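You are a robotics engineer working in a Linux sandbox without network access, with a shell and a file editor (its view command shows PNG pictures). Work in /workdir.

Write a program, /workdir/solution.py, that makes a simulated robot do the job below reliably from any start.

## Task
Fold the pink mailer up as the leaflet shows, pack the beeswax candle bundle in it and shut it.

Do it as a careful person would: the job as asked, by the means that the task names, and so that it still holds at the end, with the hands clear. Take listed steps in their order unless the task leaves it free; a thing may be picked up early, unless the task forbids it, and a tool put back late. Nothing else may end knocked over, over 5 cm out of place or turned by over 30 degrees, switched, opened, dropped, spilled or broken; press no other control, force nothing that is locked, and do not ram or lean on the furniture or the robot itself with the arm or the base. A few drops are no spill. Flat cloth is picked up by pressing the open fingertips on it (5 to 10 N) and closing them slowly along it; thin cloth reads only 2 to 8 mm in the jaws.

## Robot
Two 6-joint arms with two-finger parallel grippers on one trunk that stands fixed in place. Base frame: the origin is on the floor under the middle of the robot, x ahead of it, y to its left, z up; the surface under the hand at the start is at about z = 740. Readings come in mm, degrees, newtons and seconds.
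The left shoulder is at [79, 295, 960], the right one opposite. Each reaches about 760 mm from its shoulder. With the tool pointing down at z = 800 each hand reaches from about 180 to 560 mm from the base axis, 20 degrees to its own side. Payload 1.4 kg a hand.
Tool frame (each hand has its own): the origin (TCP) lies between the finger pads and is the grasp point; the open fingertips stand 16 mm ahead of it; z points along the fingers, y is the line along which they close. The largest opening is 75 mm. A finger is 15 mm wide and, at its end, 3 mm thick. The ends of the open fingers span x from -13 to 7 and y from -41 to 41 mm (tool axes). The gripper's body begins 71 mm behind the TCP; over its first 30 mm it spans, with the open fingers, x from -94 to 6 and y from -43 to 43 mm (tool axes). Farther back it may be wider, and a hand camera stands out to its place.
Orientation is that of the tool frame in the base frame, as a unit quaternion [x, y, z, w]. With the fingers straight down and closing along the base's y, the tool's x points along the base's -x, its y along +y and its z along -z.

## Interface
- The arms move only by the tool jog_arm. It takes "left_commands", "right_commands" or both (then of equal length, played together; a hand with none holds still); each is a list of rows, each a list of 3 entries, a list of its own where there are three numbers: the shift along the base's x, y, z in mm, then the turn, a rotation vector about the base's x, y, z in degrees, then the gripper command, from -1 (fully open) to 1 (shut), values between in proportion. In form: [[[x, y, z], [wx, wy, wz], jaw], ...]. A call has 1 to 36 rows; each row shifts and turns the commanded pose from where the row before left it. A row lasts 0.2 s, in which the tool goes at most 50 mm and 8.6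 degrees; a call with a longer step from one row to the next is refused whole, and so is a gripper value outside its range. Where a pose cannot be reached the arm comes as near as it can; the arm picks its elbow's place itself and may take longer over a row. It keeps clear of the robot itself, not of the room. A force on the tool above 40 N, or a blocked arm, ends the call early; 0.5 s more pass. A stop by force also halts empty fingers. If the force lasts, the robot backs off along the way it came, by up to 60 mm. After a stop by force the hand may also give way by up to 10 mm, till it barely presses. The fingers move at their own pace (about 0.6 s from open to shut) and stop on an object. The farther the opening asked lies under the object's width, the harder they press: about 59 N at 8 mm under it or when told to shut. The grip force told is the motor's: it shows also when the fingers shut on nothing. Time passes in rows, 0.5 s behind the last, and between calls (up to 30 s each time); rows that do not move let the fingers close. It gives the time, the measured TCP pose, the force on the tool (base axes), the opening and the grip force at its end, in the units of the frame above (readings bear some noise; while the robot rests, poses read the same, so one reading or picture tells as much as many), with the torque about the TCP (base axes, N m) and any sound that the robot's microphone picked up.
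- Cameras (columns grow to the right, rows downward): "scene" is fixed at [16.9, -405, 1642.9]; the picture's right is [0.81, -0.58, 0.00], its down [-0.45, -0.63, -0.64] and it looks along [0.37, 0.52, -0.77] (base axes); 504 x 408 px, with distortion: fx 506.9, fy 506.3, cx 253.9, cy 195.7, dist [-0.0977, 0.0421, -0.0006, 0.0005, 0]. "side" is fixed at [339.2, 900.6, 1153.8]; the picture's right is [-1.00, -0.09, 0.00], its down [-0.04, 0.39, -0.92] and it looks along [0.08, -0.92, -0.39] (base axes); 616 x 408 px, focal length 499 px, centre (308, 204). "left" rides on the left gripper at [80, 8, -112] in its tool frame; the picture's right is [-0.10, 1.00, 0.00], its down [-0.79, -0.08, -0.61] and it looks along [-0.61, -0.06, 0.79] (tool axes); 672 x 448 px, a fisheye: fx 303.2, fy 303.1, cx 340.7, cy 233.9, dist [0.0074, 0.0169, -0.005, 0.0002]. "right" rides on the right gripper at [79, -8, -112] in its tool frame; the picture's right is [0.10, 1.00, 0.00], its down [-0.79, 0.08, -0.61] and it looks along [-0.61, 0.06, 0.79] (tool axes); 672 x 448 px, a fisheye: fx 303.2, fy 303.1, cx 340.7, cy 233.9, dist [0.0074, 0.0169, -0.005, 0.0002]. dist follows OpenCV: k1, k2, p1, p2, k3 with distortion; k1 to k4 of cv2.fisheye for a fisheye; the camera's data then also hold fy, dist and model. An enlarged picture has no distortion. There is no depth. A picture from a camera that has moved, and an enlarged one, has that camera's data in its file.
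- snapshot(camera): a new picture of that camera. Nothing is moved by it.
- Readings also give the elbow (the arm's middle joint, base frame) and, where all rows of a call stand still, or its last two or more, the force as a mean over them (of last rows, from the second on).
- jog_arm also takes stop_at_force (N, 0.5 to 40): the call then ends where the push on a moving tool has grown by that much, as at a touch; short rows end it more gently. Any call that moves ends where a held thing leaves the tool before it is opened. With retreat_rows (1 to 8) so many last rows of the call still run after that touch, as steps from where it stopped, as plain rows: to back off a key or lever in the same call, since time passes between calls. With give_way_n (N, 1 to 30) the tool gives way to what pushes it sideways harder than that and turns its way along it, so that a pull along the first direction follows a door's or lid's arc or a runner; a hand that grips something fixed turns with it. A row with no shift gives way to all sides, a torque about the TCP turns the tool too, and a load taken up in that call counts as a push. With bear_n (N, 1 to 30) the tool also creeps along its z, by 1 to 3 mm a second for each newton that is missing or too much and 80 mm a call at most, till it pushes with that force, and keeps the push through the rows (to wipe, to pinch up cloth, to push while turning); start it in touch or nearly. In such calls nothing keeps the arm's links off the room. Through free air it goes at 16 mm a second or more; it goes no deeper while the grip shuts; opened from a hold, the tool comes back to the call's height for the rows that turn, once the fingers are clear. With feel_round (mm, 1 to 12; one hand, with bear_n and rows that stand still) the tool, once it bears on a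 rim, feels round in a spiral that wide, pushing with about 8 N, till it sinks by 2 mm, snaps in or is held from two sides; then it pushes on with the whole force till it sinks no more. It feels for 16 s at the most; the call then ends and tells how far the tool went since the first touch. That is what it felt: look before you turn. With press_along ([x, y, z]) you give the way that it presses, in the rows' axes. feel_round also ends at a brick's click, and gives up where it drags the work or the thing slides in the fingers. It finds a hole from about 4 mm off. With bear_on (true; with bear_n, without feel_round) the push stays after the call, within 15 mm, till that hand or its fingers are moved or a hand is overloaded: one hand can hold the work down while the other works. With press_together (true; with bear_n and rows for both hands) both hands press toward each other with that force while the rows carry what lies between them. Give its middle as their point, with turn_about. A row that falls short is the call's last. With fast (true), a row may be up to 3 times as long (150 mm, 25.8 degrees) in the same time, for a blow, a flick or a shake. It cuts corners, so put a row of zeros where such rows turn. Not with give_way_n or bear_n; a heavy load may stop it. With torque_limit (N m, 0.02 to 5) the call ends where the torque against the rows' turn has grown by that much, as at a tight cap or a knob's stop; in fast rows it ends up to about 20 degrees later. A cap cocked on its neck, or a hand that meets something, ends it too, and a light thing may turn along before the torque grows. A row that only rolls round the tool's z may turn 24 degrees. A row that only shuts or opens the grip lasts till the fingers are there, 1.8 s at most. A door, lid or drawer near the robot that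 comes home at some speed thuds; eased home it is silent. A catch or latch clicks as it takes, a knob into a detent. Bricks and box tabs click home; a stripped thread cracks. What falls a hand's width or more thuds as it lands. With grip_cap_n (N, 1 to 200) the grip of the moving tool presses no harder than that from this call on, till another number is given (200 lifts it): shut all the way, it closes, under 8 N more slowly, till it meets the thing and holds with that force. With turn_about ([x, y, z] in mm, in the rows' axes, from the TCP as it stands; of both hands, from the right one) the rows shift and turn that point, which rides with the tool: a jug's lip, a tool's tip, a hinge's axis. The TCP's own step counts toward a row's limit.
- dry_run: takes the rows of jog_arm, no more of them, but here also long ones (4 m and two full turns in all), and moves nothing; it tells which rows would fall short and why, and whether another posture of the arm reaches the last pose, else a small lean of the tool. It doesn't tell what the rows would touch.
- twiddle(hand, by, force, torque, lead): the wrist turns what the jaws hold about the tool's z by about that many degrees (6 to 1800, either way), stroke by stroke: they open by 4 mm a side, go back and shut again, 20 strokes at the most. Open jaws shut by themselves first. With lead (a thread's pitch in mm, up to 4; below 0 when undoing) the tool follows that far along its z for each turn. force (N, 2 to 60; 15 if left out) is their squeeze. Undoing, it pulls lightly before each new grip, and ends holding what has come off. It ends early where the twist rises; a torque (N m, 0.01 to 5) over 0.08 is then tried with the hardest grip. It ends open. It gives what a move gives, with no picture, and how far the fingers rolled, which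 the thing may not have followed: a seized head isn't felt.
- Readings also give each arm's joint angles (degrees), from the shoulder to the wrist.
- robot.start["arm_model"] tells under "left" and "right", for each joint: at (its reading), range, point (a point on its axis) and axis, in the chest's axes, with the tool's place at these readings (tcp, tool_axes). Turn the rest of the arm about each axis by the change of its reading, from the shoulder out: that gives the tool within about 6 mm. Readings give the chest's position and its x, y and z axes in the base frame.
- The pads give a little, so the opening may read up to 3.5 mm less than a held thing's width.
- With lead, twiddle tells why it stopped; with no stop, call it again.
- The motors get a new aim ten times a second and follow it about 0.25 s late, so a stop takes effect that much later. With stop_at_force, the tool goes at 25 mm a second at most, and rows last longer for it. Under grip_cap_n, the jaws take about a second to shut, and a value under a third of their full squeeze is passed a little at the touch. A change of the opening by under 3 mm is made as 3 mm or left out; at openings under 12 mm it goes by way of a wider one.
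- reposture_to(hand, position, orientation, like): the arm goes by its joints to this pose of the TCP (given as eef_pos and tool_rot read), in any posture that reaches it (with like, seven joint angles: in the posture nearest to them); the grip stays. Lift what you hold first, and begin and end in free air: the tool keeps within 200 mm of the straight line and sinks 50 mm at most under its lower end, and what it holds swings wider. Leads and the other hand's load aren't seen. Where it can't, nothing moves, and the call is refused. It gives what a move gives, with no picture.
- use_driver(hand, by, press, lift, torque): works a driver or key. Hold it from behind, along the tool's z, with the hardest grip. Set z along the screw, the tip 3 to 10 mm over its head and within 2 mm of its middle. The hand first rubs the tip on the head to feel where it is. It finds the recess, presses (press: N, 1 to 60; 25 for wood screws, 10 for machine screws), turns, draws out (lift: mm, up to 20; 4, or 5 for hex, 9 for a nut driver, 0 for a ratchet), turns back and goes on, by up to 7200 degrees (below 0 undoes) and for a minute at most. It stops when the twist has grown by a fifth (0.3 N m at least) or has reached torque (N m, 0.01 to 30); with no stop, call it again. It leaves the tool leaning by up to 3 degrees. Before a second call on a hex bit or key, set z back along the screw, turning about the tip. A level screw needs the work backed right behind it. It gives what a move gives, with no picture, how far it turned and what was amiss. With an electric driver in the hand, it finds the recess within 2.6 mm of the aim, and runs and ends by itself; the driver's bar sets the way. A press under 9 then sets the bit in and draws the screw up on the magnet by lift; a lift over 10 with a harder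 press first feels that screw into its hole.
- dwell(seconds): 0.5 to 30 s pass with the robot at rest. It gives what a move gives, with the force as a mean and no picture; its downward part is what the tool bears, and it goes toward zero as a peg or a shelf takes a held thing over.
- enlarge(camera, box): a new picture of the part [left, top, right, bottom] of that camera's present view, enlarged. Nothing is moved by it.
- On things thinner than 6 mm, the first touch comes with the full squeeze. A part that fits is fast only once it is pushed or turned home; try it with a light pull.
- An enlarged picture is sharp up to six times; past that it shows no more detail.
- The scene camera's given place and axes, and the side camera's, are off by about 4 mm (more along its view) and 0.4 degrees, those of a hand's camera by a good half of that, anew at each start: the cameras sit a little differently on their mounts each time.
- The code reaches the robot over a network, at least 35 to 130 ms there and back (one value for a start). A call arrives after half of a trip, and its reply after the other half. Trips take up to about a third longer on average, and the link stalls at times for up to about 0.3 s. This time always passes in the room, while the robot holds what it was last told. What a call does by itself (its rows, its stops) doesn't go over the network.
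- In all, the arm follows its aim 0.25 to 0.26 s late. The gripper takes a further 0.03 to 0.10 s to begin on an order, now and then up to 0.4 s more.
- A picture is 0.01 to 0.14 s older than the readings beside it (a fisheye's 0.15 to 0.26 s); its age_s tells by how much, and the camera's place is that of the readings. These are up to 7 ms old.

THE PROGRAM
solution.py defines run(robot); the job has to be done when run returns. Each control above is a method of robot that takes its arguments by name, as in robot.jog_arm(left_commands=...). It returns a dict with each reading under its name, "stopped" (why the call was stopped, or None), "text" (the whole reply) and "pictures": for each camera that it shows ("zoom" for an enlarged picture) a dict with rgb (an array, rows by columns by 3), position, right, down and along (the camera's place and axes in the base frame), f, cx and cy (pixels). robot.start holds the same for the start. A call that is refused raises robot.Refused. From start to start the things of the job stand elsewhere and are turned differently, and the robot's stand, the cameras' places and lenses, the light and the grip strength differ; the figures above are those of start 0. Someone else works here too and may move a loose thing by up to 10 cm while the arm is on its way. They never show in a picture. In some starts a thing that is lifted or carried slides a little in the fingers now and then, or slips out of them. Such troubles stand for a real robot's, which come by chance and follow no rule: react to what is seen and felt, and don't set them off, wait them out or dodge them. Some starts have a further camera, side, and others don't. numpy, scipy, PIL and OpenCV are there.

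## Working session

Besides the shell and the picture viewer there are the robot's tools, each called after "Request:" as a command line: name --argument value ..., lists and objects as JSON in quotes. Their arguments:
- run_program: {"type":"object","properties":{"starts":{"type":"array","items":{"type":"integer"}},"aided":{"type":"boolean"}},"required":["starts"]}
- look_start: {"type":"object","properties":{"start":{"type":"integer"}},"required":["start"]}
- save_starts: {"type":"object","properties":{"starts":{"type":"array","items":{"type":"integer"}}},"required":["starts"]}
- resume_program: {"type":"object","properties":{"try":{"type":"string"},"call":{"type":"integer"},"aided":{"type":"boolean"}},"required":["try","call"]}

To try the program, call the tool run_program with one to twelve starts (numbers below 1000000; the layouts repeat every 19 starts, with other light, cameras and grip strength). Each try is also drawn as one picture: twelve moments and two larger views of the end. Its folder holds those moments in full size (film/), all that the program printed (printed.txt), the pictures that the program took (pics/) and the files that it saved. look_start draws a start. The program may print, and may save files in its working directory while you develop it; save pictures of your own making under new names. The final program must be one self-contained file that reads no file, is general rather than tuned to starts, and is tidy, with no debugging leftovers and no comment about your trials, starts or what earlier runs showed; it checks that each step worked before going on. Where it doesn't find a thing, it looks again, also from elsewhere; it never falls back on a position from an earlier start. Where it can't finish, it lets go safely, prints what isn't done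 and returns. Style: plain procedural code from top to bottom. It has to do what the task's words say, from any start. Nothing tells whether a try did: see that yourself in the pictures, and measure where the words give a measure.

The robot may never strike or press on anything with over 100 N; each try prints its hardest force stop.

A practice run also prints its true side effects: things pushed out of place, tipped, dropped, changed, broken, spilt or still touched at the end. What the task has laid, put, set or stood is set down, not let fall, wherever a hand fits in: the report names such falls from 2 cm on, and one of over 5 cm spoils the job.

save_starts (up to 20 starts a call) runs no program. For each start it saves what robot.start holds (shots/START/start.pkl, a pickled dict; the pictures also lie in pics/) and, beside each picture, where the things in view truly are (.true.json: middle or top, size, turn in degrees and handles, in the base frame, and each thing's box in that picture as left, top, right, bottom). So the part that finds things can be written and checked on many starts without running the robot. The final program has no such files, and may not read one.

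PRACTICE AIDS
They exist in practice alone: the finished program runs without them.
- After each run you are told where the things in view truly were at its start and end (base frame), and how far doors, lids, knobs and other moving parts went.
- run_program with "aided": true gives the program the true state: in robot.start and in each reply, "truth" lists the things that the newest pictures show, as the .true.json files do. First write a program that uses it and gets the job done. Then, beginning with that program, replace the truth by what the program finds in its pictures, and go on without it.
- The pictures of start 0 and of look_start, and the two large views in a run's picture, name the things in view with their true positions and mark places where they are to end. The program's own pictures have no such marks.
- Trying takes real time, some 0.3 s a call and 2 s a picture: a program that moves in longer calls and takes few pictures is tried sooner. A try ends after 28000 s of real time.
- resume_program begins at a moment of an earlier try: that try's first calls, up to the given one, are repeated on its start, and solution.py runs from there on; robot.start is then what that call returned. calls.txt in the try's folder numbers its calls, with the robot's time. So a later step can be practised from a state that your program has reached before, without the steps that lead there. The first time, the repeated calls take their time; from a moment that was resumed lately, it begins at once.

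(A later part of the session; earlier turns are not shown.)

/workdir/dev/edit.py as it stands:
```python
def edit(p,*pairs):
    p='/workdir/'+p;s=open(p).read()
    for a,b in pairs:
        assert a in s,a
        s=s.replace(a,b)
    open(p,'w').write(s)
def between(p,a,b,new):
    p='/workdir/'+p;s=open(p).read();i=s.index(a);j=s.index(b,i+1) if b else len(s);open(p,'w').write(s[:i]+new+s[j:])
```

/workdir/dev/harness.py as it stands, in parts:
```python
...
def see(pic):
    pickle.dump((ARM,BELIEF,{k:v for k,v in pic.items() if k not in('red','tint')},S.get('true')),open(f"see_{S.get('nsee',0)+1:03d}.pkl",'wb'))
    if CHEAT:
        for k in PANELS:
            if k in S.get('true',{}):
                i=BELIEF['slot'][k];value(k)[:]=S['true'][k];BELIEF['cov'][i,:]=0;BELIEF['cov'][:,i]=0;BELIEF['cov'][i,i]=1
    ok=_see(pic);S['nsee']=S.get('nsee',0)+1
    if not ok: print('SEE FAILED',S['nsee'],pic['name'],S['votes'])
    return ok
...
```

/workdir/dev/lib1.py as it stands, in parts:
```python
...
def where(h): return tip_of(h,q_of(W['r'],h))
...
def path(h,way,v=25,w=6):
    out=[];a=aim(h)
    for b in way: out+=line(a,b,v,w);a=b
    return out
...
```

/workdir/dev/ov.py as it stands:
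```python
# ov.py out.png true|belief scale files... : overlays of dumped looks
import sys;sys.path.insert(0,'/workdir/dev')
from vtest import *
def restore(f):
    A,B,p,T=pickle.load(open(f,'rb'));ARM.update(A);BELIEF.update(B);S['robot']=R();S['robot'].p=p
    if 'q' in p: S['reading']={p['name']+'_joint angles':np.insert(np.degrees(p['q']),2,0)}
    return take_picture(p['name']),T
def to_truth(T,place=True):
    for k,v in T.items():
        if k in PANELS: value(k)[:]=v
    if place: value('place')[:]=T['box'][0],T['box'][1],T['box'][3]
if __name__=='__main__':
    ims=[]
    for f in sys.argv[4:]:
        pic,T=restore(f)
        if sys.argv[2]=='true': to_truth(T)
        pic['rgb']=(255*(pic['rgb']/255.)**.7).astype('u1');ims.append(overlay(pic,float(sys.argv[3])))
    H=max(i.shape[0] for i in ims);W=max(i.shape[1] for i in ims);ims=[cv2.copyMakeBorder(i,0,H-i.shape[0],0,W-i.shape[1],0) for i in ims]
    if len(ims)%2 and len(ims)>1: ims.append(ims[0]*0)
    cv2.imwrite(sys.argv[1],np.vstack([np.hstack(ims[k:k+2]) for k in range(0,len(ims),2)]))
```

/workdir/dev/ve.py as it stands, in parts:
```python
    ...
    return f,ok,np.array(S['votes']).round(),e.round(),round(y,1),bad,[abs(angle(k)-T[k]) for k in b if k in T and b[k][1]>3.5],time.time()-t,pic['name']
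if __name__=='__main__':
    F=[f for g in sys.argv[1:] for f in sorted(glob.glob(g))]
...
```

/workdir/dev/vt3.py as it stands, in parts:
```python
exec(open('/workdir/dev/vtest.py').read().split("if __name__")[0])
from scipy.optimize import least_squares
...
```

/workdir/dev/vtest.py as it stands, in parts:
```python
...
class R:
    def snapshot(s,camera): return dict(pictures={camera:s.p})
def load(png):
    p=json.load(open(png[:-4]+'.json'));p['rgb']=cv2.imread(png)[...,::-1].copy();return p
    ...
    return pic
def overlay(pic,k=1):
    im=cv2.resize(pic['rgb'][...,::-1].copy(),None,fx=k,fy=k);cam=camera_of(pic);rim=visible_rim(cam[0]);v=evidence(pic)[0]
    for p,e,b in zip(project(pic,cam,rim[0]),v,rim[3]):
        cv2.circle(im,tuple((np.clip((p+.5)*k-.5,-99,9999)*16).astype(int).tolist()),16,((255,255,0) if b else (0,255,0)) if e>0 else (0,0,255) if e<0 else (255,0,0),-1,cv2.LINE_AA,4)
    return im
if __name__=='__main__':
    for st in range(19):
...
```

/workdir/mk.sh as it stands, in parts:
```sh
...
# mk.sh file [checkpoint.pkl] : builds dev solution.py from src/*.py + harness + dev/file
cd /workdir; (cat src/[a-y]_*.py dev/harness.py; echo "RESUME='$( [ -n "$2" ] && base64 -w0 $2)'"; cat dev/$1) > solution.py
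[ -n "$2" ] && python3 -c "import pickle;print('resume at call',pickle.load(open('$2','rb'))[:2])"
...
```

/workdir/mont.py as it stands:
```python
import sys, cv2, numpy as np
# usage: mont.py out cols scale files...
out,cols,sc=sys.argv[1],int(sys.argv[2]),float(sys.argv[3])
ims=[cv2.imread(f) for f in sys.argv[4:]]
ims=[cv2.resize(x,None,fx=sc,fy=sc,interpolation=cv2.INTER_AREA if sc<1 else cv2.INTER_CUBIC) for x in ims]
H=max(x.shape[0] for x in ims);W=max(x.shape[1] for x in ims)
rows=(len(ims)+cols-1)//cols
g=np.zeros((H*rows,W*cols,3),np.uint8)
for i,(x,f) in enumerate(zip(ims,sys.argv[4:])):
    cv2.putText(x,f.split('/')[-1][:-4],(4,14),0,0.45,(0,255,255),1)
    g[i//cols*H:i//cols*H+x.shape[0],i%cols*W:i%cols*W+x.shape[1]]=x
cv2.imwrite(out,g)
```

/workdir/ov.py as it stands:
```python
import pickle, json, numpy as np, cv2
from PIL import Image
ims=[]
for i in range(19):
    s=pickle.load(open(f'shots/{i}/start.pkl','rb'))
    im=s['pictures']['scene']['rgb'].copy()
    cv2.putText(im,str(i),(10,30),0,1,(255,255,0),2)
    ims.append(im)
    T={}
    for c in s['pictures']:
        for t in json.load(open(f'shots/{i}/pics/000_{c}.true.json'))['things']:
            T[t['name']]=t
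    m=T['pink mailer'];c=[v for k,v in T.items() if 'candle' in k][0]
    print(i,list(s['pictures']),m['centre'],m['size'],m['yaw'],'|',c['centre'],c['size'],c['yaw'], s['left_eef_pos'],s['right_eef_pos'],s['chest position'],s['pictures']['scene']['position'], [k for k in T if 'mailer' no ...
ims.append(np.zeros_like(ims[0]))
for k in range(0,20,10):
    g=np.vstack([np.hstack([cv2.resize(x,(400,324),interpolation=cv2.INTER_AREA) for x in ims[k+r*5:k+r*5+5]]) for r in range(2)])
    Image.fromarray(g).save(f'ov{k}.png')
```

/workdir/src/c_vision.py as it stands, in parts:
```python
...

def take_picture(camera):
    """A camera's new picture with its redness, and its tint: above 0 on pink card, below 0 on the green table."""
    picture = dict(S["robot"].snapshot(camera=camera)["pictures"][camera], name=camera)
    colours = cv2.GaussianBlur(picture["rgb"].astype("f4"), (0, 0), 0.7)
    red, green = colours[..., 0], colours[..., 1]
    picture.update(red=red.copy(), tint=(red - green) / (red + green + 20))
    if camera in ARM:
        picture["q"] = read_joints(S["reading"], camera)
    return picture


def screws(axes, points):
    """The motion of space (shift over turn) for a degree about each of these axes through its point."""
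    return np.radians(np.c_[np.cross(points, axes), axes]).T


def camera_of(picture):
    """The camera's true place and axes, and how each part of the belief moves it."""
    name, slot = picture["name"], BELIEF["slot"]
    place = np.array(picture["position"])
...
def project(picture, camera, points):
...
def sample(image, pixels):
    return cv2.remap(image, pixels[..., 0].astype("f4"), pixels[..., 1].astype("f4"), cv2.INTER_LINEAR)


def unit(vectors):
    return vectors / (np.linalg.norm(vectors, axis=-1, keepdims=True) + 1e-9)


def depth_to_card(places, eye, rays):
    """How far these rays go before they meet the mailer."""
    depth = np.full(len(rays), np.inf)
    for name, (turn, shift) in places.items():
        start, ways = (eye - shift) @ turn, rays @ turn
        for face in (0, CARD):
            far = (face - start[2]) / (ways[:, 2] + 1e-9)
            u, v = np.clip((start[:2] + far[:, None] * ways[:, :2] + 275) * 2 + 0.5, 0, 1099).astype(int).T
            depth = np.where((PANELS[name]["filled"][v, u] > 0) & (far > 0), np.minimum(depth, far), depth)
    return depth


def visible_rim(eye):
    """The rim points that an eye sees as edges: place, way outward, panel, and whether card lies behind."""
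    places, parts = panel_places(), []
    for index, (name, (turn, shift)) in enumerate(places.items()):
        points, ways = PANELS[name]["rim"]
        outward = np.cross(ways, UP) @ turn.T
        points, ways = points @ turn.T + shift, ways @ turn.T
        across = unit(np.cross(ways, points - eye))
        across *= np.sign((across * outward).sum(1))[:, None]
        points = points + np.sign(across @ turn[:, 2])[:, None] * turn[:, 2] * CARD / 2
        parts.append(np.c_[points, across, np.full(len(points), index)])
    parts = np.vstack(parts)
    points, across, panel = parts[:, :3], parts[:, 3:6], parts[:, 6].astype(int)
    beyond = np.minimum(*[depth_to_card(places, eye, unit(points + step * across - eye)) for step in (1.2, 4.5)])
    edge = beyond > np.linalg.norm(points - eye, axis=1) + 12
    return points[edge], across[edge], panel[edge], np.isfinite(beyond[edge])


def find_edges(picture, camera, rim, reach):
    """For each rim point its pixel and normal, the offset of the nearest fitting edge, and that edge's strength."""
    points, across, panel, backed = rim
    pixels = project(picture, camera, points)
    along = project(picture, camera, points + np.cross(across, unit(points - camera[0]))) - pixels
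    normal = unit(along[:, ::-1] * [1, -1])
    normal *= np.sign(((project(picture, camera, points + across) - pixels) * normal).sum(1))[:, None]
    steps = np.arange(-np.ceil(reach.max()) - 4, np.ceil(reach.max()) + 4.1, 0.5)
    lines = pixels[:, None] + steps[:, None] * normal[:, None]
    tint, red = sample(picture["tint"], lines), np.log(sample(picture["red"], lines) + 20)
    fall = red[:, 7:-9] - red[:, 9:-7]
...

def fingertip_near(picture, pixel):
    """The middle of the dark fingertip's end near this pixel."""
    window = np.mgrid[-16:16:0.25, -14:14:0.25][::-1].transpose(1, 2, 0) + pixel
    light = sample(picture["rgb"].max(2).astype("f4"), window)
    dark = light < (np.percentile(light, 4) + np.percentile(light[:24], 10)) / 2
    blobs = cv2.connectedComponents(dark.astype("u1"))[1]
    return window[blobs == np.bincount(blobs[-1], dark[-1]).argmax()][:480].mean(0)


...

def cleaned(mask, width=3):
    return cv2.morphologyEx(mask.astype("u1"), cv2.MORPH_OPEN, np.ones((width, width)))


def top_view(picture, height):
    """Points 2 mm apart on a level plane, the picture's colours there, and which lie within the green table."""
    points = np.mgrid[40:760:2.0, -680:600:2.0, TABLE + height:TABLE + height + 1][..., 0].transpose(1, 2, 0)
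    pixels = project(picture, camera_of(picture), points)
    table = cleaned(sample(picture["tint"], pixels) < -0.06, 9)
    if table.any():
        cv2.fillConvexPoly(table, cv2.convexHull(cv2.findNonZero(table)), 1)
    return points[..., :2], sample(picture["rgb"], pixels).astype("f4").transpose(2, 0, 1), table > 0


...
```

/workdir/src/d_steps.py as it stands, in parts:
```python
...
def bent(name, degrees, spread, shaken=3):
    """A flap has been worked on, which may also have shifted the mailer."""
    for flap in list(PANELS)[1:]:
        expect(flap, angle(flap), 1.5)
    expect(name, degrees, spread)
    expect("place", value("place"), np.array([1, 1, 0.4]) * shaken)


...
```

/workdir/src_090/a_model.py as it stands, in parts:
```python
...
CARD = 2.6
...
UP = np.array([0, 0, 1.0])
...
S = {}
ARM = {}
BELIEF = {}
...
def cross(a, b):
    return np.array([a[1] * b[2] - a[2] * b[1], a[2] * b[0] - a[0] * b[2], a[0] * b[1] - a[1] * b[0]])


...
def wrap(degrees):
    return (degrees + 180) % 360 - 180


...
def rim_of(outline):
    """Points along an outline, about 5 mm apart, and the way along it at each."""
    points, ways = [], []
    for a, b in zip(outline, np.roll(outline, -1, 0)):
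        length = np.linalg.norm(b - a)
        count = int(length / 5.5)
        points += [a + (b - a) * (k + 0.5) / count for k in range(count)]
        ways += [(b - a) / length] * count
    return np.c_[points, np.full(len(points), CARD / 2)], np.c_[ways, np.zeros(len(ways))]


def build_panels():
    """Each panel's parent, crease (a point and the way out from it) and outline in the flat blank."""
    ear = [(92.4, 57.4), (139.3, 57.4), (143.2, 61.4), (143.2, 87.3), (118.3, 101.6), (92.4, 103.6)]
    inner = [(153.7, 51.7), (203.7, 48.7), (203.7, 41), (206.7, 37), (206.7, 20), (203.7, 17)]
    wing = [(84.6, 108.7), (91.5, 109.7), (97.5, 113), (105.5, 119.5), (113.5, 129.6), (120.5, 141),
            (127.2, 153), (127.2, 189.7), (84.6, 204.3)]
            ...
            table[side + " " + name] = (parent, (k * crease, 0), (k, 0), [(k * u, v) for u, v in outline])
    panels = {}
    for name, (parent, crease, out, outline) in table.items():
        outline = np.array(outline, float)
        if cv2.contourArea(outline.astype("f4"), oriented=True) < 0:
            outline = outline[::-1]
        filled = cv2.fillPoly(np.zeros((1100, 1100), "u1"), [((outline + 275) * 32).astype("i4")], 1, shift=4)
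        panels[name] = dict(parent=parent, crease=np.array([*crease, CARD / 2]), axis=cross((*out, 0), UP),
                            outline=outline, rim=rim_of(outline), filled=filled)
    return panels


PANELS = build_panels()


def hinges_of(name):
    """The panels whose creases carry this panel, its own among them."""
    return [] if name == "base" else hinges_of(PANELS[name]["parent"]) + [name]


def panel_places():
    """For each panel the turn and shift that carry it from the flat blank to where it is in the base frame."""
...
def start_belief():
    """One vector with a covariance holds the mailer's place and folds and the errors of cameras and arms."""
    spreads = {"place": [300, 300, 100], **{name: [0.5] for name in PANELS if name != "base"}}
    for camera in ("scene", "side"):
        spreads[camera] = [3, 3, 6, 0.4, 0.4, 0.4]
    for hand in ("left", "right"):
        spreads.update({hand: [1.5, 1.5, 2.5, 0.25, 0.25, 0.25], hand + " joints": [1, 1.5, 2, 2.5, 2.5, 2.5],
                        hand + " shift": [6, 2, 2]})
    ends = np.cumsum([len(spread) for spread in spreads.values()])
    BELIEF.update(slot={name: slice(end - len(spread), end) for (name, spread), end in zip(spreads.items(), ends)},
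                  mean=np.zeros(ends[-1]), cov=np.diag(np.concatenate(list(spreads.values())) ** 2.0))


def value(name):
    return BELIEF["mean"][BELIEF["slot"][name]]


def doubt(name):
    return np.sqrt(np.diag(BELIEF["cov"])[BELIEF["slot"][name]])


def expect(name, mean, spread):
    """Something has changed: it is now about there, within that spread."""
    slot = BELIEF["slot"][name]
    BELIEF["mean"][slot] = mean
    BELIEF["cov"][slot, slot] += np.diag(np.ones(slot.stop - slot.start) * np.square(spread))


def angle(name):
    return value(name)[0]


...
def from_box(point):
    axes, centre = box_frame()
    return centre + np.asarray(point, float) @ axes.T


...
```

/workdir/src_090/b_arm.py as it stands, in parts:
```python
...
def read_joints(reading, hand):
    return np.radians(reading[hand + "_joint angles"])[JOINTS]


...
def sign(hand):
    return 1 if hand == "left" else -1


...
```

```bash
cd /workdir
cat > /tmp/c1.py <<'E'
import cv2,numpy as np,glob
for cam in ('left','right','scene'):
  o=[]
  for s in range(19):
    im=cv2.GaussianBlur(cv2.imread(f'/workdir/shots/{s}/pics/000_{cam}.png')[...,::-1].astype('f4'),(0,0),1.5);R,G,B=im.transpose(2,0,1);t=(R-G)/(R+G+20);b=(B-G)/(R+G+20)
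    p=(t>0.06)&(b>-0.06);g=t<-0.06;w=(abs(t)<0.05)&(G>110)
    k=im[350:375,290:390].reshape(-1,3).mean(0) if cam!='scene' else np.zeros(3)
    m=lambda a,q:np.median(a[q]) if q.sum()>200 else np.nan
    o.append((m(t,p),m(b,p),m(R,p),m(t,g),m(G,g),m(t,w),m(b,w),m(G,w),(k[0]-k[1])/(k[0]+k[1]+20),k[0]))
  o=np.array(o);print(cam)
  for n,c in zip('pink_t pink_b pink_R green_t green_G white_t white_b white_G grip_t grip_R'.split(),o.T): print('  ',n,np.round([np.nanmin(c),np.nanmedian(c),np.nanmax(c)],3))
E
python3 /tmp/c1.py 2>/dev/null | tr '\n' ' ' | sed 's/  */ /g'; python3 - <<'E'
import cv2,numpy as np
a=cv2.imread('/workdir/runs/091_start6/pics/293_left.png')[20:260,60:400];b=cv2.imread('/workdir/runs/091_start6/pics/301_left.png')[110:350,200:540]
def f(im):
    x=cv2.GaussianBlur(im.astype('f4'),(0,0),.7);B,G,R=x.transpose(2,0,1);t=(R-G-np.maximum(G-B,0))/(R+G+20)
    return np.hstack([im,cv2.cvtColor(np.clip(t*700+100,0,255).astype('u1'),8)])
cv2.imwrite('/workdir/m.png',cv2.resize(np.vstack([f(a),f(b)]),None,fx=2,fy=2,interpolation=cv2.INTER_CUBIC))
E
```

```text
left pink_t [0.128 0.155 0.166] pink_b [0.003 0.014 0.032] pink_R [144.507 165.392 195.758] green_t [-0.156 -0.132 -0.117] green_G [ 85.983 103.151 123.164] white_t [-0.013 0.015 0.028] white_b [-0.042 -0.029 -0.012] white_G [145.442 163.182 200.542] grip_t [-0. 0.033 0.114] grip_R [ 57.254 89.191 131.226] right pink_t [0.111 0.147 0.171] pink_b [-0.005 0.012 0.032] pink_R [146.711 167.186 211.8 ] green_t [-0.165 -0.133 -0.11 ] green_G [ 85.614 99.62 124.755] white_t [-0.03 0.004 0.03 ] white_b [-0.047 -0.03 -0.01 ] white_G [135.651 149.974 205.052] grip_t [-0.108 0.01 0.152] grip_R [ 48.858 62.787 127.063] scene pink_t [0.121 0.144 0.16 ] pink_b [-0.001 0.012 0.041] pink_R [130.769 156.382 178.173] green_t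 [-0.163 -0.134 -0.12 ] green_G [ 87.483 101.735 121.482] white_t [-0.018 0.012 0.03 ] white_b [-0.048 -0.03 -0.002] white_G [151.168 169.803 192.856] grip_t [0. 0. 0.] grip_R [0. 0. 0.] 
```

View /workdir/m.png

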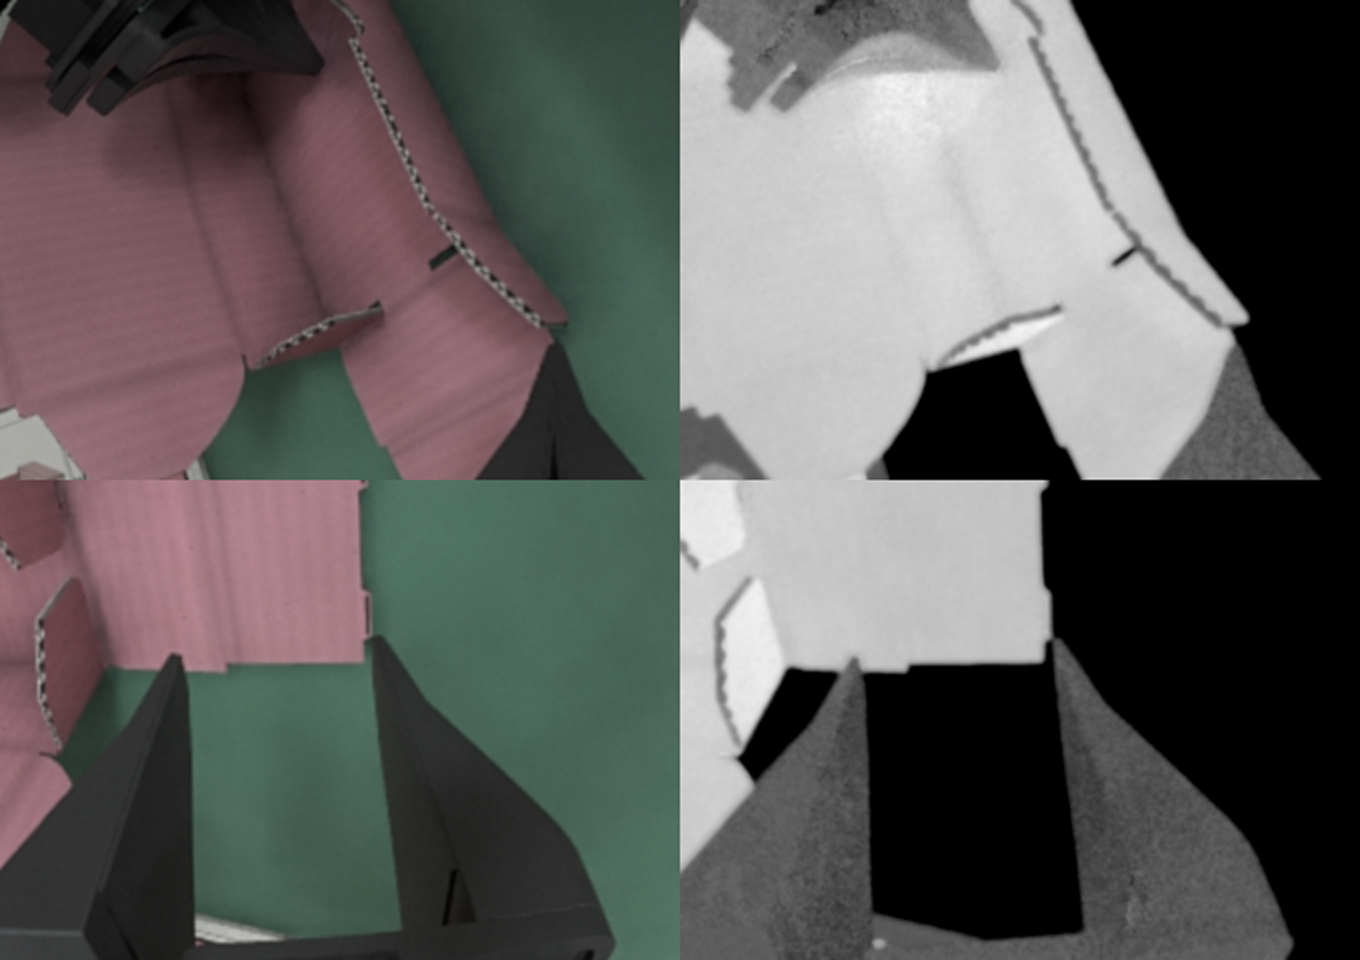

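```bash
cd /workdir; cp -r src src_091; python3 - <<'E'
import sys;sys.path.insert(0,'dev')
from edit import *
edit('src/a_model.py',
('''    return np.c_[points, np.full(len(points), CARD / 2)], np.c_[ways, np.zeros(len(ways))]
''','''    return np.c_[points, np.full(len(points), CARD / 2)], np.c_[ways, np.zeros(len(ways))]


def covers(panel, points):
    """Which of these points of the flat blank lie on a panel."""
    u, v = np.clip((points[:, :2] + 275) * 2 + 0.5, 0, 1099).astype(int).T
    return panel["filled"][v, u] > 0
'''),
('''filled=filled)
    return panels''','''filled=filled)
    for name, panel in panels.items():
        beside = panel["rim"][0] + 0.8 * np.cross(panel["rim"][1], UP)
        panel["cut"] = ~np.any([covers(neighbour, beside) for key, neighbour in panels.items()
                                if key == panel["parent"] or neighbour["parent"] == name], axis=0)
    return panels'''))
between('src/c_vision.py','def take_picture','def screws','''def take_picture(camera):
    """A camera's new picture with its tint (above 0 on pink card, below 0 on the green table), its pinkness from
    0 to 1, and where no dark part of the robot is in the way."""
    picture = dict(S["robot"].snapshot(camera=camera)["pictures"][camera], name=camera)
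    red, green, blue = cv2.GaussianBlur(picture["rgb"].astype("f4"), (0, 0), 0.7).transpose(2, 0, 1)
    tint = (red - green) / (red + green + 20)
    pink = np.clip((tint - np.maximum(0.9 * green - blue, 0) / (green + 10) - 0.02) / 0.1, 0, 1)
    dark = cleaned((abs(tint) < 0.075) & (green < 0.62 * np.percentile(green, 80)), 6)
    picture.update(tint=tint, pink=pink, clear=1 - cv2.dilate(dark, np.ones((5, 5))).astype("f4"))
    if camera in ARM:
        picture["q"] = read_joints(S["reading"], camera)
    return picture


def cleaned(mask, width=3):
    return cv2.morphologyEx(mask.astype("u1"), cv2.MORPH_OPEN, np.ones((width, width)))


''')
between('src/c_vision.py','def depth_to_card','def fingertip_near','''def depth_to_card(places, eye, rays):
    """How far these rays go before they meet the mailer."""
    depth = np.full(len(rays), np.inf)
    for name, (turn, shift) in places.items():
        start, ways = (eye - shift) @ turn, rays @ turn
        for face in (0, CARD):
            far = (face - start[2]) / (ways[:, 2] + 1e-9)
            depth = np.where(covers(PANELS[name], start + far[:, None] * ways) & (far > 0), np.minimum(depth, far), depth)
    return depth


def visible_rim(eye):
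    """Where an eye sees pink end, against the room or at the card's grey cut: points, ways outward and panels."""
    places, parts = panel_places(), []
    for index, (name, (turn, shift)) in enumerate(places.items()):
        points, ways = PANELS[name]["rim"]
        points, ways, outward = points @ turn.T + shift, ways @ turn.T, np.cross(ways, UP) @ turn.T
        facing = np.sign((eye - points[0]) @ turn[:, 2]) * turn[:, 2]
        across = unit(np.cross(ways, points - eye))
        across *= np.sign((across * outward).sum(1))[:, None]
        band = -CARD * across @ facing
        parts.append(np.c_[points + facing * CARD / 2, across, band, PANELS[name]["cut"], np.full(len(points), index)])
    parts = np.vstack(parts)
    points, across, band, cut, panel = parts[:, :3], parts[:, 3:6], parts[:, 6:7], parts[:, 7] > 0, parts[:, 8].astype(int)
    far_side = points + np.maximum(band, 0) * across
    probes = np.vstack([points - 3.5 * across, points - 1.2 * across, far_side + 1.2 * across, far_side + 3.5 * across])
    depth = depth_to_card(places, eye, unit(probes - eye)).reshape(4, -1) - np.linalg.norm(points - eye, axis=1)
    inside, outside = np.isfinite(depth[:2]).all(0), np.isfinite(depth[2:])
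    grey = cut & (band[:, 0] > 1.2) & (depth[2] > -3) & (depth[1] > -25)
    near, far = inside & (grey | ~outside.any(0)), grey & outside.all(0)
    return np.r_[points[near], far_side[far]], np.r_[across[near], -across[far]], np.r_[panel[near], panel[far]]


def rim_pixels(picture, camera, rim):
    """Each rim point's pixel and the normal there."""
    points, across = rim[:2]
    pixels = project(picture, camera, points)
    along = project(picture, camera, points + np.cross(across, unit(points - camera[0]))) - pixels
    normal = unit(along[:, ::-1] * [1, -1])
    return pixels, normal * np.sign(((project(picture, camera, points + across) - pixels) * normal).sum(1))[:, None]


def find_edges(picture, pixels, normal, reach):
    """Along each normal the offset at which pink ends, and whether it ends within reach."""
    steps = np.arange(-np.ceil(reach.max()) - 3, np.ceil(reach.max()) + 3.1, 0.5)
    lines = pixels[:, None] + steps[:, None] * normal[:, None]
    pink, clear = sample(picture["pink"], lines), sample(picture["clear"], lines)
    fall, steps = pink[:, 2:-6] - pink[:, 6:-2], steps[4:-4]
    peak = (fall >= np.roll(fall, 1, 1)) & (fall >= np.roll(fall, -1, 1)) & (fall > 0.2) & (abs(steps) < reach[:, None])
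    peak &= (pink[:, :-8] > 0.7) & (clear[:, 8:] > 0.5)
    best = np.clip((peak / (1 + abs(steps))).argmax(1), 1, len(steps) - 2)
    before, top, after = (fall[np.arange(len(best)), best + k] for k in (-1, 0, 1))
    return steps[best] + 0.25 * np.clip((before - after) / np.minimum(before - 2 * top + after, -1e-6), -1, 1), peak.any(1)


def edge_slopes(picture, camera, rim, normal):
    """By how many pixels each rim point moves along its normal with each part of the belief; pixels a mm."""
    points, panel, slot = rim[0], rim[2], BELIEF["slot"]
    pixels = project(picture, camera, points)
    pull = np.array([((project(picture, camera, points + way) - pixels) * normal).sum(1) for way in np.eye(3)]).T
    wrench = np.c_[pull, np.cross(points, pull)]
    slopes = -wrench @ camera[2]
    slopes[:, slot["place"]] = wrench @ np.c_[np.eye(6, 2), screws(UP[None], from_box((0, 0, 0)))]
    for name, (turn, shift) in list(panel_places().items())[1:]:
        carried = np.array([name in hinges_of(child) for child in PANELS])[panel]
        hinge = screws((turn @ PANELS[name]["axis"])[None], turn @ PANELS[name]["crease"] + shift)
        slopes[:, slot[name]] = carried[:, None] * (wrench @ hinge)
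    return slopes, np.linalg.norm(pull, axis=1)


def fit_edges(picture, prior, reaches):
    """Moves the belief so that the mailer's rim lies on the picture's edges; gives the new covariance."""
    cov, weights = BELIEF["cov"], np.linalg.inv(BELIEF["cov"])
    for widest in reaches:
        camera = camera_of(picture)
        rim = visible_rim(camera[0])
        pixels, normal = rim_pixels(picture, camera, rim)
        slopes, scale = edge_slopes(picture, camera, rim, normal)
        reach = np.minimum(3 + 3 * np.sqrt(((slopes @ BELIEF["cov"]) * slopes).sum(1)), widest)
        offset, found = find_edges(picture, pixels, normal, reach)
        slopes, offset, noise = slopes[found], offset[found], 0.8 + 0.7 * scale[found]
        step = np.zeros(len(prior))
        for _ in range(6):
            trust = 1 / (1 + ((offset - slopes @ step) / (0.5 + widest / 5)) ** 2) / noise ** 2
            cov = np.linalg.inv(weights + (slopes.T * trust) @ slopes)
            step = cov @ (slopes.T @ (trust * offset) + weights @ (prior - BELIEF["mean"]))
        BELIEF["mean"] += step
    return (cov + cov.T) / 2


def evidence(picture, reach):
    """For each rim point up to 1 where the picture bears it out, below 0 where it speaks against it; its panel."""
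    camera = camera_of(picture)
    rim = visible_rim(camera[0])
    pixels, normal = rim_pixels(picture, camera, rim)
    offset, found = find_edges(picture, pixels, normal, np.full(len(pixels), reach))
    clear = sample(picture["clear"], pixels[:, None] + normal[:, None] * [[-reach], [0], [reach]]).min(1)
    return np.where(found, 1 - (offset / reach) ** 2, -0.6 * clear), rim[2]


def scan_fold(picture, name, expected):
    """Tries a fold at many angles and keeps the one that the picture and the expectation favour."""
    spread = doubt(name)[0]
    tries = expected + np.arange(-3 * spread, 3 * spread, 2.5)
    tries, scores = tries[(tries > (-2 if PANELS[name]["parent"] == "base" else -40)) & (tries < 150)], []
    for degrees in tries:
        value(name)[:] = degrees
        scores.append(evidence(picture, 6)[0].sum() - ((degrees - expected) / spread) ** 2)
    value(name)[:] = tries[np.argmax(scores)]


def search_place(picture, span, turns):
    """Tries the mailer at many places round the expected one and keeps the best."""
    camera, (x, y, yaw) = camera_of(picture), value("place")
    grid = np.arange(-span, span + 1, 9.0)
    shifts = np.array(np.meshgrid(grid, grid, [0.0])).reshape(3, -1, 1).transpose(1, 2, 0)
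    kind = cv2.blur((2 * picture["pink"] - 1) * picture["clear"], (3, 3))
    best = (-np.inf, x, y, yaw)
    for turn in turns:
        value("place")[:] = x, y, yaw + turn
        points, across = (part[::4] for part in visible_rim(camera[0])[:2])
        inside, outside = (sample(kind, project(picture, camera, points + step * across + shifts)) for step in (-7, 7))
        score = np.maximum(np.minimum(inside, -outside), 0).sum(1) + 0.7 * np.minimum(inside, 0).sum(1)
        best = max(best, (score.max(), *(shifts[score.argmax(), 0, :2] + (x, y)), wrap(yaw + turn)))
    value("place")[:] = best[1:]


def settle(picture, prior):
    """Fits the mailer to a picture, scanning the doubtful folds; gives the covariance, the votes and their panels."""
    fit_edges(picture, prior, (30, 18, 10, 6))
    for name in FOLDS:
        if doubt(name)[0] > 4.5:
            scan_fold(picture, name, prior[BELIEF["slot"][name]][0])
    return fit_edges(picture, prior, (9, 6, 4, 3)), *evidence(picture, 3.5)


def see(picture):
    """Brings the belief in line with a picture; leaves it as it was and gives False where the two do not agree."""
    prior, spread = BELIEF["mean"].copy(), BELIEF["cov"].copy()
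    if doubt("place")[0] > 25:
        turns = np.arange(-180, 180, 5)
        search_place(picture, min(2.5 * doubt("place")[0], 300), turns[abs(turns) < 3 * doubt("place")[2]])
        if doubt("place")[0] > 200:
            prior = BELIEF["mean"].copy()
    cov, votes, panels = settle(picture, prior)
    mean = BELIEF["mean"].copy()
    amiss = {hinge for k, name in enumerate(PANELS) if votes[panels == k].sum() < -3 for hinge in hinges_of(name)}
    if 0 < len(amiss) < 8:
        for name in amiss:
            expect(name, angle(name), 25)
        again = settle(picture, prior)
        if again[1].sum() > votes.sum() + 6:
            cov, votes, mean = *again[:2], BELIEF["mean"].copy()
    S["votes"] = votes[votes > 0].sum(), -votes[votes < 0].sum()  #D
    agrees = votes[votes > 0].sum() > 25 - 2 * votes[votes < 0].sum()
    BELIEF.update(mean=mean if agrees else prior, cov=cov if agrees else spread)
    return agrees


''')
edit('src/c_vision.py',('''def cleaned(mask, width=3):
    return cv2.morphologyEx(mask.astype("u1"), cv2.MORPH_OPEN, np.ones((width, width)))


def top_view''','def top_view'),('list(PANELS)[1:]','FOLDS'))
edit('src/a_model.py',('PANELS = build_panels()\n','PANELS = build_panels()\nFOLDS = list(PANELS)[1:]\n'),('for name in PANELS if name != "base"','for name in FOLDS'))
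edit('src/d_steps.py',('list(PANELS)[1:]','FOLDS'))
edit('dev/harness.py',("('red','tint')","('pink','tint','clear')"))
between('dev/vtest.py','def overlay','if __name__','''def overlay(pic,k=1):
    cam=camera_of(pic);rim=visible_rim(cam[0]);px,n=rim_pixels(pic,cam,rim);v=evidence(pic,3.5)[0]
    im=cv2.resize(pic['rgb'][...,::-1],None,fx=k,fy=k,interpolation=cv2.INTER_CUBIC)
    for p,a in zip(px,v): cv2.circle(im,tuple(((p+.5)*k-.5).round().astype(int).tolist()),1,(0,255,0) if a>0 else (0,0,255) if a<-.1 else (255,0,0),-1)
    return im
''')
E
grep -n 'def overlay' -A8 dev/vtest.py | tail -4; export OMP_NUM_THREADS=1; python3 dev/ve.py 'runs/091*/see*' 2>&1 | cut -c1-170 | tail -70
```

```text
21-if __name__=='__main__':
22-    for st in range(19):
23-        begin(st);expect('place',(350,120,0),0);t=time.time()
24-        T=[x for x in json.load(open(f'shots/{st}/pics/000_scene.true.json'))['things'] if x['name']=='pink mailer']
091s1/044 l  [131.   1.] [3. 1.] -0.0 lbe -1:-7(6)>-7(6)
091s1/046 l  [78.  4.] [4. 2.] -0.5 rfe -6:-10(2)>-11(2)
091s1/059 l  [125.   7.] [0. 2.] -0.2 rbe 83:83(12)>76(6); ro 0:0(12)>7(2); rt 0:0(12)>-5(8); ri -0:-0(12)>-5(9)
091s1/066 l  [125.   7.] [0. 3.] -0.6 rbe 83:83(12)>77(6); ro 0:0(12)>5(2)
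091s1/070 r  [188.  26.] [4. 2.] -0.6 fr 87:87(12)>79(0); ba 78:78(12)>96(2); lid 1:1(12)>-21(3); tu 3:3(12)>-2(6); ro 0:0(12)>-11(2); rt 0:0(12)>8(8); ri -0:-0(12)>5(8)
091s1/080 r  [193.  18.] [5. 3.] 0.3 fr 87:87(12)>82(1); ba 78:78(12)>85(2); lid 1:1(12)>-8(3); tu 3:3(12)>-3(6); ro 0:0(12)>-7(1); rt 0:0(12)>7(8)
091s1/103 l  [278.  17.] [ 3. -1.] -0.1 lt 15:4(4)>7(3); li 1:4(4)>7(3)
091s1/104 l  [282.  24.] [ 3. -0.] -0.0 rbe 83:83(12)>97(3)
091s1/108 l  [254.  28.] [ 2. -1.] 0.1 lt 15:15(12)>20(6); li 1:1(12)>-5(6); rt 0:0(12)>-5(9)
091s1/111 l FAIL [93. 41.] [1. 0.] 0.1 lbe 83:90(5)>90(5); lo 51:90(5)>90(5); lt 38:75(5)>75(5); li 67:104(5)>104(5)
091s1/112 l FAIL [99. 39.] [1. 0.] 0.1 
091s1/114 l FAIL [98. 38.] [ 2. -1.] -0.2 
091s1/115 l  [184.  33.] [ 2. -1.] -0.3 lfe 86:86(1)>76(1); lbe 109:83(1)>67(1); lt 43:86(3)>56(10); li 74:94(3)>64(11)
091s1/116 l  [194.  28.] [ 2. -1.] -0.4 lfe 86:86(12)>77(1); rw 24:24(12)>16(7); ro 0:0(12)>6(3)
091s1/119 l  [255.  26.] [ 3. -5.] -0.3 lbe 83:109(2)>109(2); lo 51:63(30)>43(1); lt 38:43(30)>54(21)
091s1/122 r  [167.  11.] [ 3. -0.] -0.3 lbe 83:83(12)>78(10); lo 51:51(12)>45(4)
091s1/123 s  [282.  28.] [ 2. -1.] 0.2 rfe 89:89(1)>176(1)
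091s1/129 l FAIL [ 56. 153.] [-343.  -27.] -0.2 lt 53:75(31)>75(31); li 121:104(31)>104(31); rfe -20:89(4)>89(4); rbe 65:83(4)>83(4); ro -12:0(4)>0(4)
091s1/130 l FAIL [ 53. 148.] [-343.  -27.] -0.2 
091s1/131 s FAIL [ 25. 214.] [-343.  -27.] -0.2 
091s1/132 l FAIL [ 77. 131.] [-343.  -27.] -0.2 
091s17/001 s  [238.  -0.] [11. -3.] -0.6 
091s6/001 s  [245.   2.] [7. 3.] -0.2 
091s6/036 l  [107.   8.] [ 8. -1.] -0.1 
091s6/037 l  [117.   3.] [ 7. -1.] -0.1 
091s6/038 l  [103.   8.] [11. -3.] 0.1 
091s6/039 r  [124.   4.] [ 7. -3.] -0.6 
091s6/040 l  [84.  4.] [ 7. -2.] -0.5 
091s6/041 r  [209.   5.] [ 7. -2.] -0.6 
091s6/042 l  [141.   1.] [3. 0.] 0.0 lbe -1:-7(6)>-7(6)
091s6/062 l  [214.   9.] [1. 2.] 0.3 ro 1:1(1)>19(10); rt 0:0(1)>9(23); ri -0:0(1)>8(24)
091s6/063 l  [272.  27.] [2. 1.] 0.1 lt 14:4(4)>7(3); li 1:4(4)>7(3)
091s6/065 l  [102.  14.] [2. 0.] 0.2 lbe 85:90(5)>90(26); lt 43:75(5)>50(7)
091s6/066 l  [207.  17.] [3. 0.] -0.0 lfe 93:87(1)>85(8); lbe 105:85(1)>68(2); lt 48:86(3)>54(11); li 70:94(3)>66(12)
091s6/067 l  [295.  14.] [1. 2.] 0.5 lfe 87:93(2)>93(2); lbe 85:105(2)>105(2); lt 43:48(30)>-4(13); li 64:71(30)>108(11)
091s6/071 l FAIL [  0. 186.] [-320.  -55.] -1.8 fr 37:89(4)>89(4); ba 75:81(4)>81(4); lfe 80:90(6)>90(6); lbe 84:90(6)>90(6); lo 24:90(30)>90(30); lt -32:75(31)>75(31); l
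091s6/072 l FAIL [  0. 147.] [-320.  -55.] -1.8 
091s6/073 s FAIL [ 22. 196.] [-320.  -55.] -1.8 
091s6/074 l FAIL [  1. 166.] [-320.  -55.] -1.8 
091s7/001 s  [206.   1.] [  2. -12.] 0.0 
091s7/003 l  [149.  20.] [8. 0.] -0.2 
091s7/004 l  [132.  -0.] [ 8. -1.] -0.2 
091s7/025 l  [129.   7.] [ 7. -3.] -0.1 
091s7/027 l  [128.   8.] [ 7. -3.] -0.5 
091s7/028 l  [126.   6.] [ 7. -3.] -0.5 
262 looks, failed 11 fold err median 0.7 >5: 49 >10: 22 of 433 time 0.65
```

```bash
cd /workdir; sed -i 's/        if sys.argv\[2\]==.true.: to_truth(T)/        if sys.argv[2]=="true": to_truth(T)\n        if sys.argv[2]=="fit": see(pic)/' dev/ov.py; python3 dev/ov.py m.png fit 1 runs/091_start1/see_070.pkl runs/091_start1/see_111.pkl runs/091_start6/see_067.pkl runs/091_start1/see_059.pkl
```

```text
(no output)
```

View /workdir/m.png

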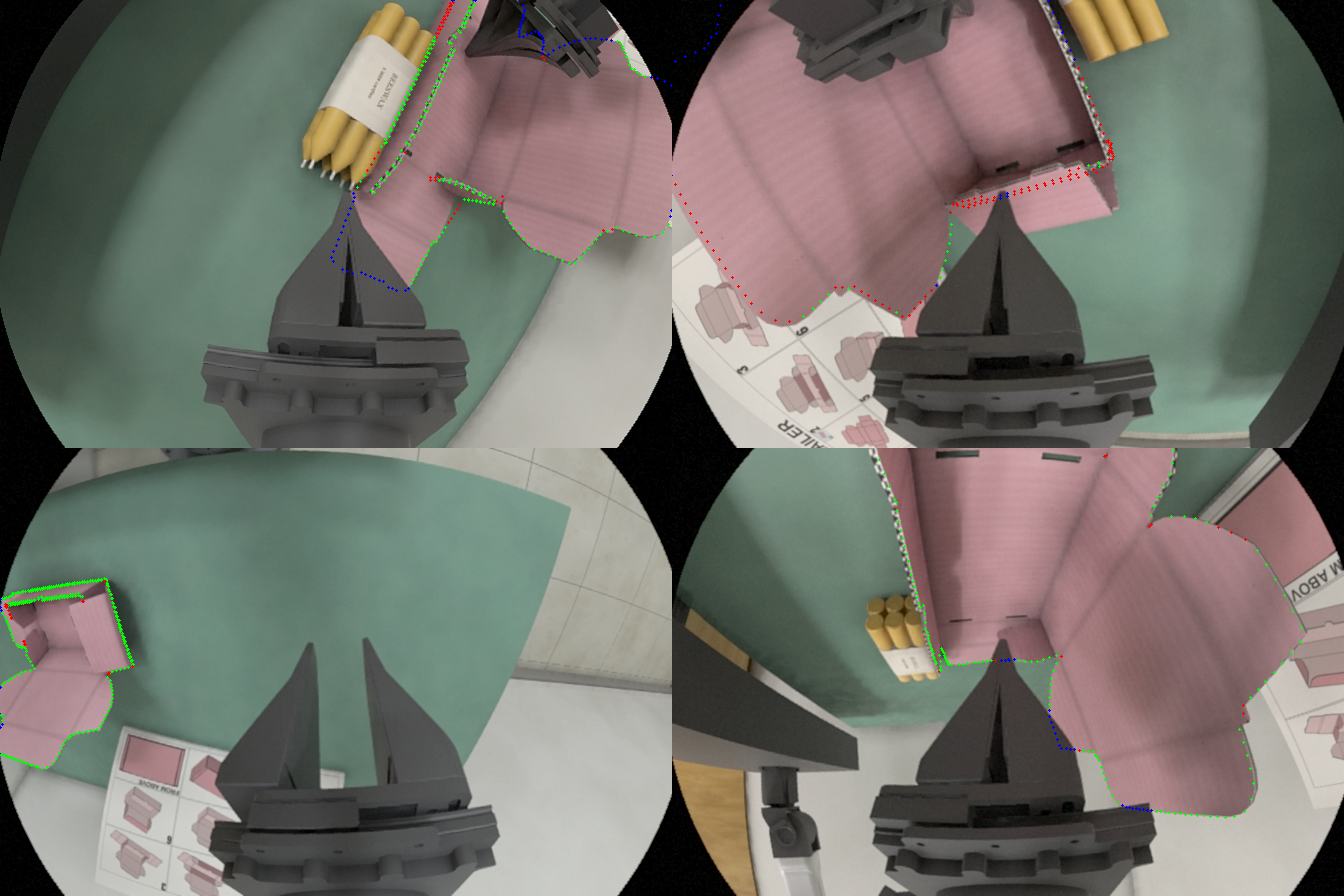

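```bash
cd /workdir; sed -n 5,9p runs/091_start1/printed.txt | cut -c1-330; ls runs/091_start1/pics/*.png | sed -n 10,13p; python3 mont.py m.png 3 0.66 $(ls runs/091_start1/pics/*.png | sed -n 10,12p); python3 - <<'E'
import pickle
for s in (1,6,7,17):
  print(s,[tuple(pickle.load(open(f'/workdir/runs/091_start{s}/ck_{n}.pkl','rb'))[4]['true']['bundle']) for n in ('calibrate','clear_bundle')])
E
```

```text
== calibrate call 20
bundle {'centre': array([ 239. , -103.4]), 'yaw': np.float64(128.23016561268315), 'whole': np.True_, 'size': (np.float64(48.49494985801863), np.float64(135.87386406811166))} (247.0, -105.0, 757.0, -52.0) e[ 0.5 0.1 -1.2] r[ 0.1 -0.1 -0.1] F[-1 -1 2] w74.9 g0
bundle grip 0.0
[61] end:  | box [-1  0  1] 0
== clear_bundle call 32
runs/091_start1/pics/016_right.png
runs/091_start1/pics/018_right.png
runs/091_start1/pics/021_right.png
runs/091_start1/pics/023_right.png
1 [(247.0, -105.0, 757.0, -52.0), (335.0, -83.0, 757.0, -51.0)]
6 [(485.0, -208.0, 757.0, -54.0), (397.0, -352.0, 757.0, 1.0)]
7 [(368.0, -263.0, 757.0, -169.0), (386.0, -349.0, 757.0, 179.0)]
17 [(433.0, -94.0, 757.0, -164.0), (388.0, -352.0, 757.0, 179.0)]
```

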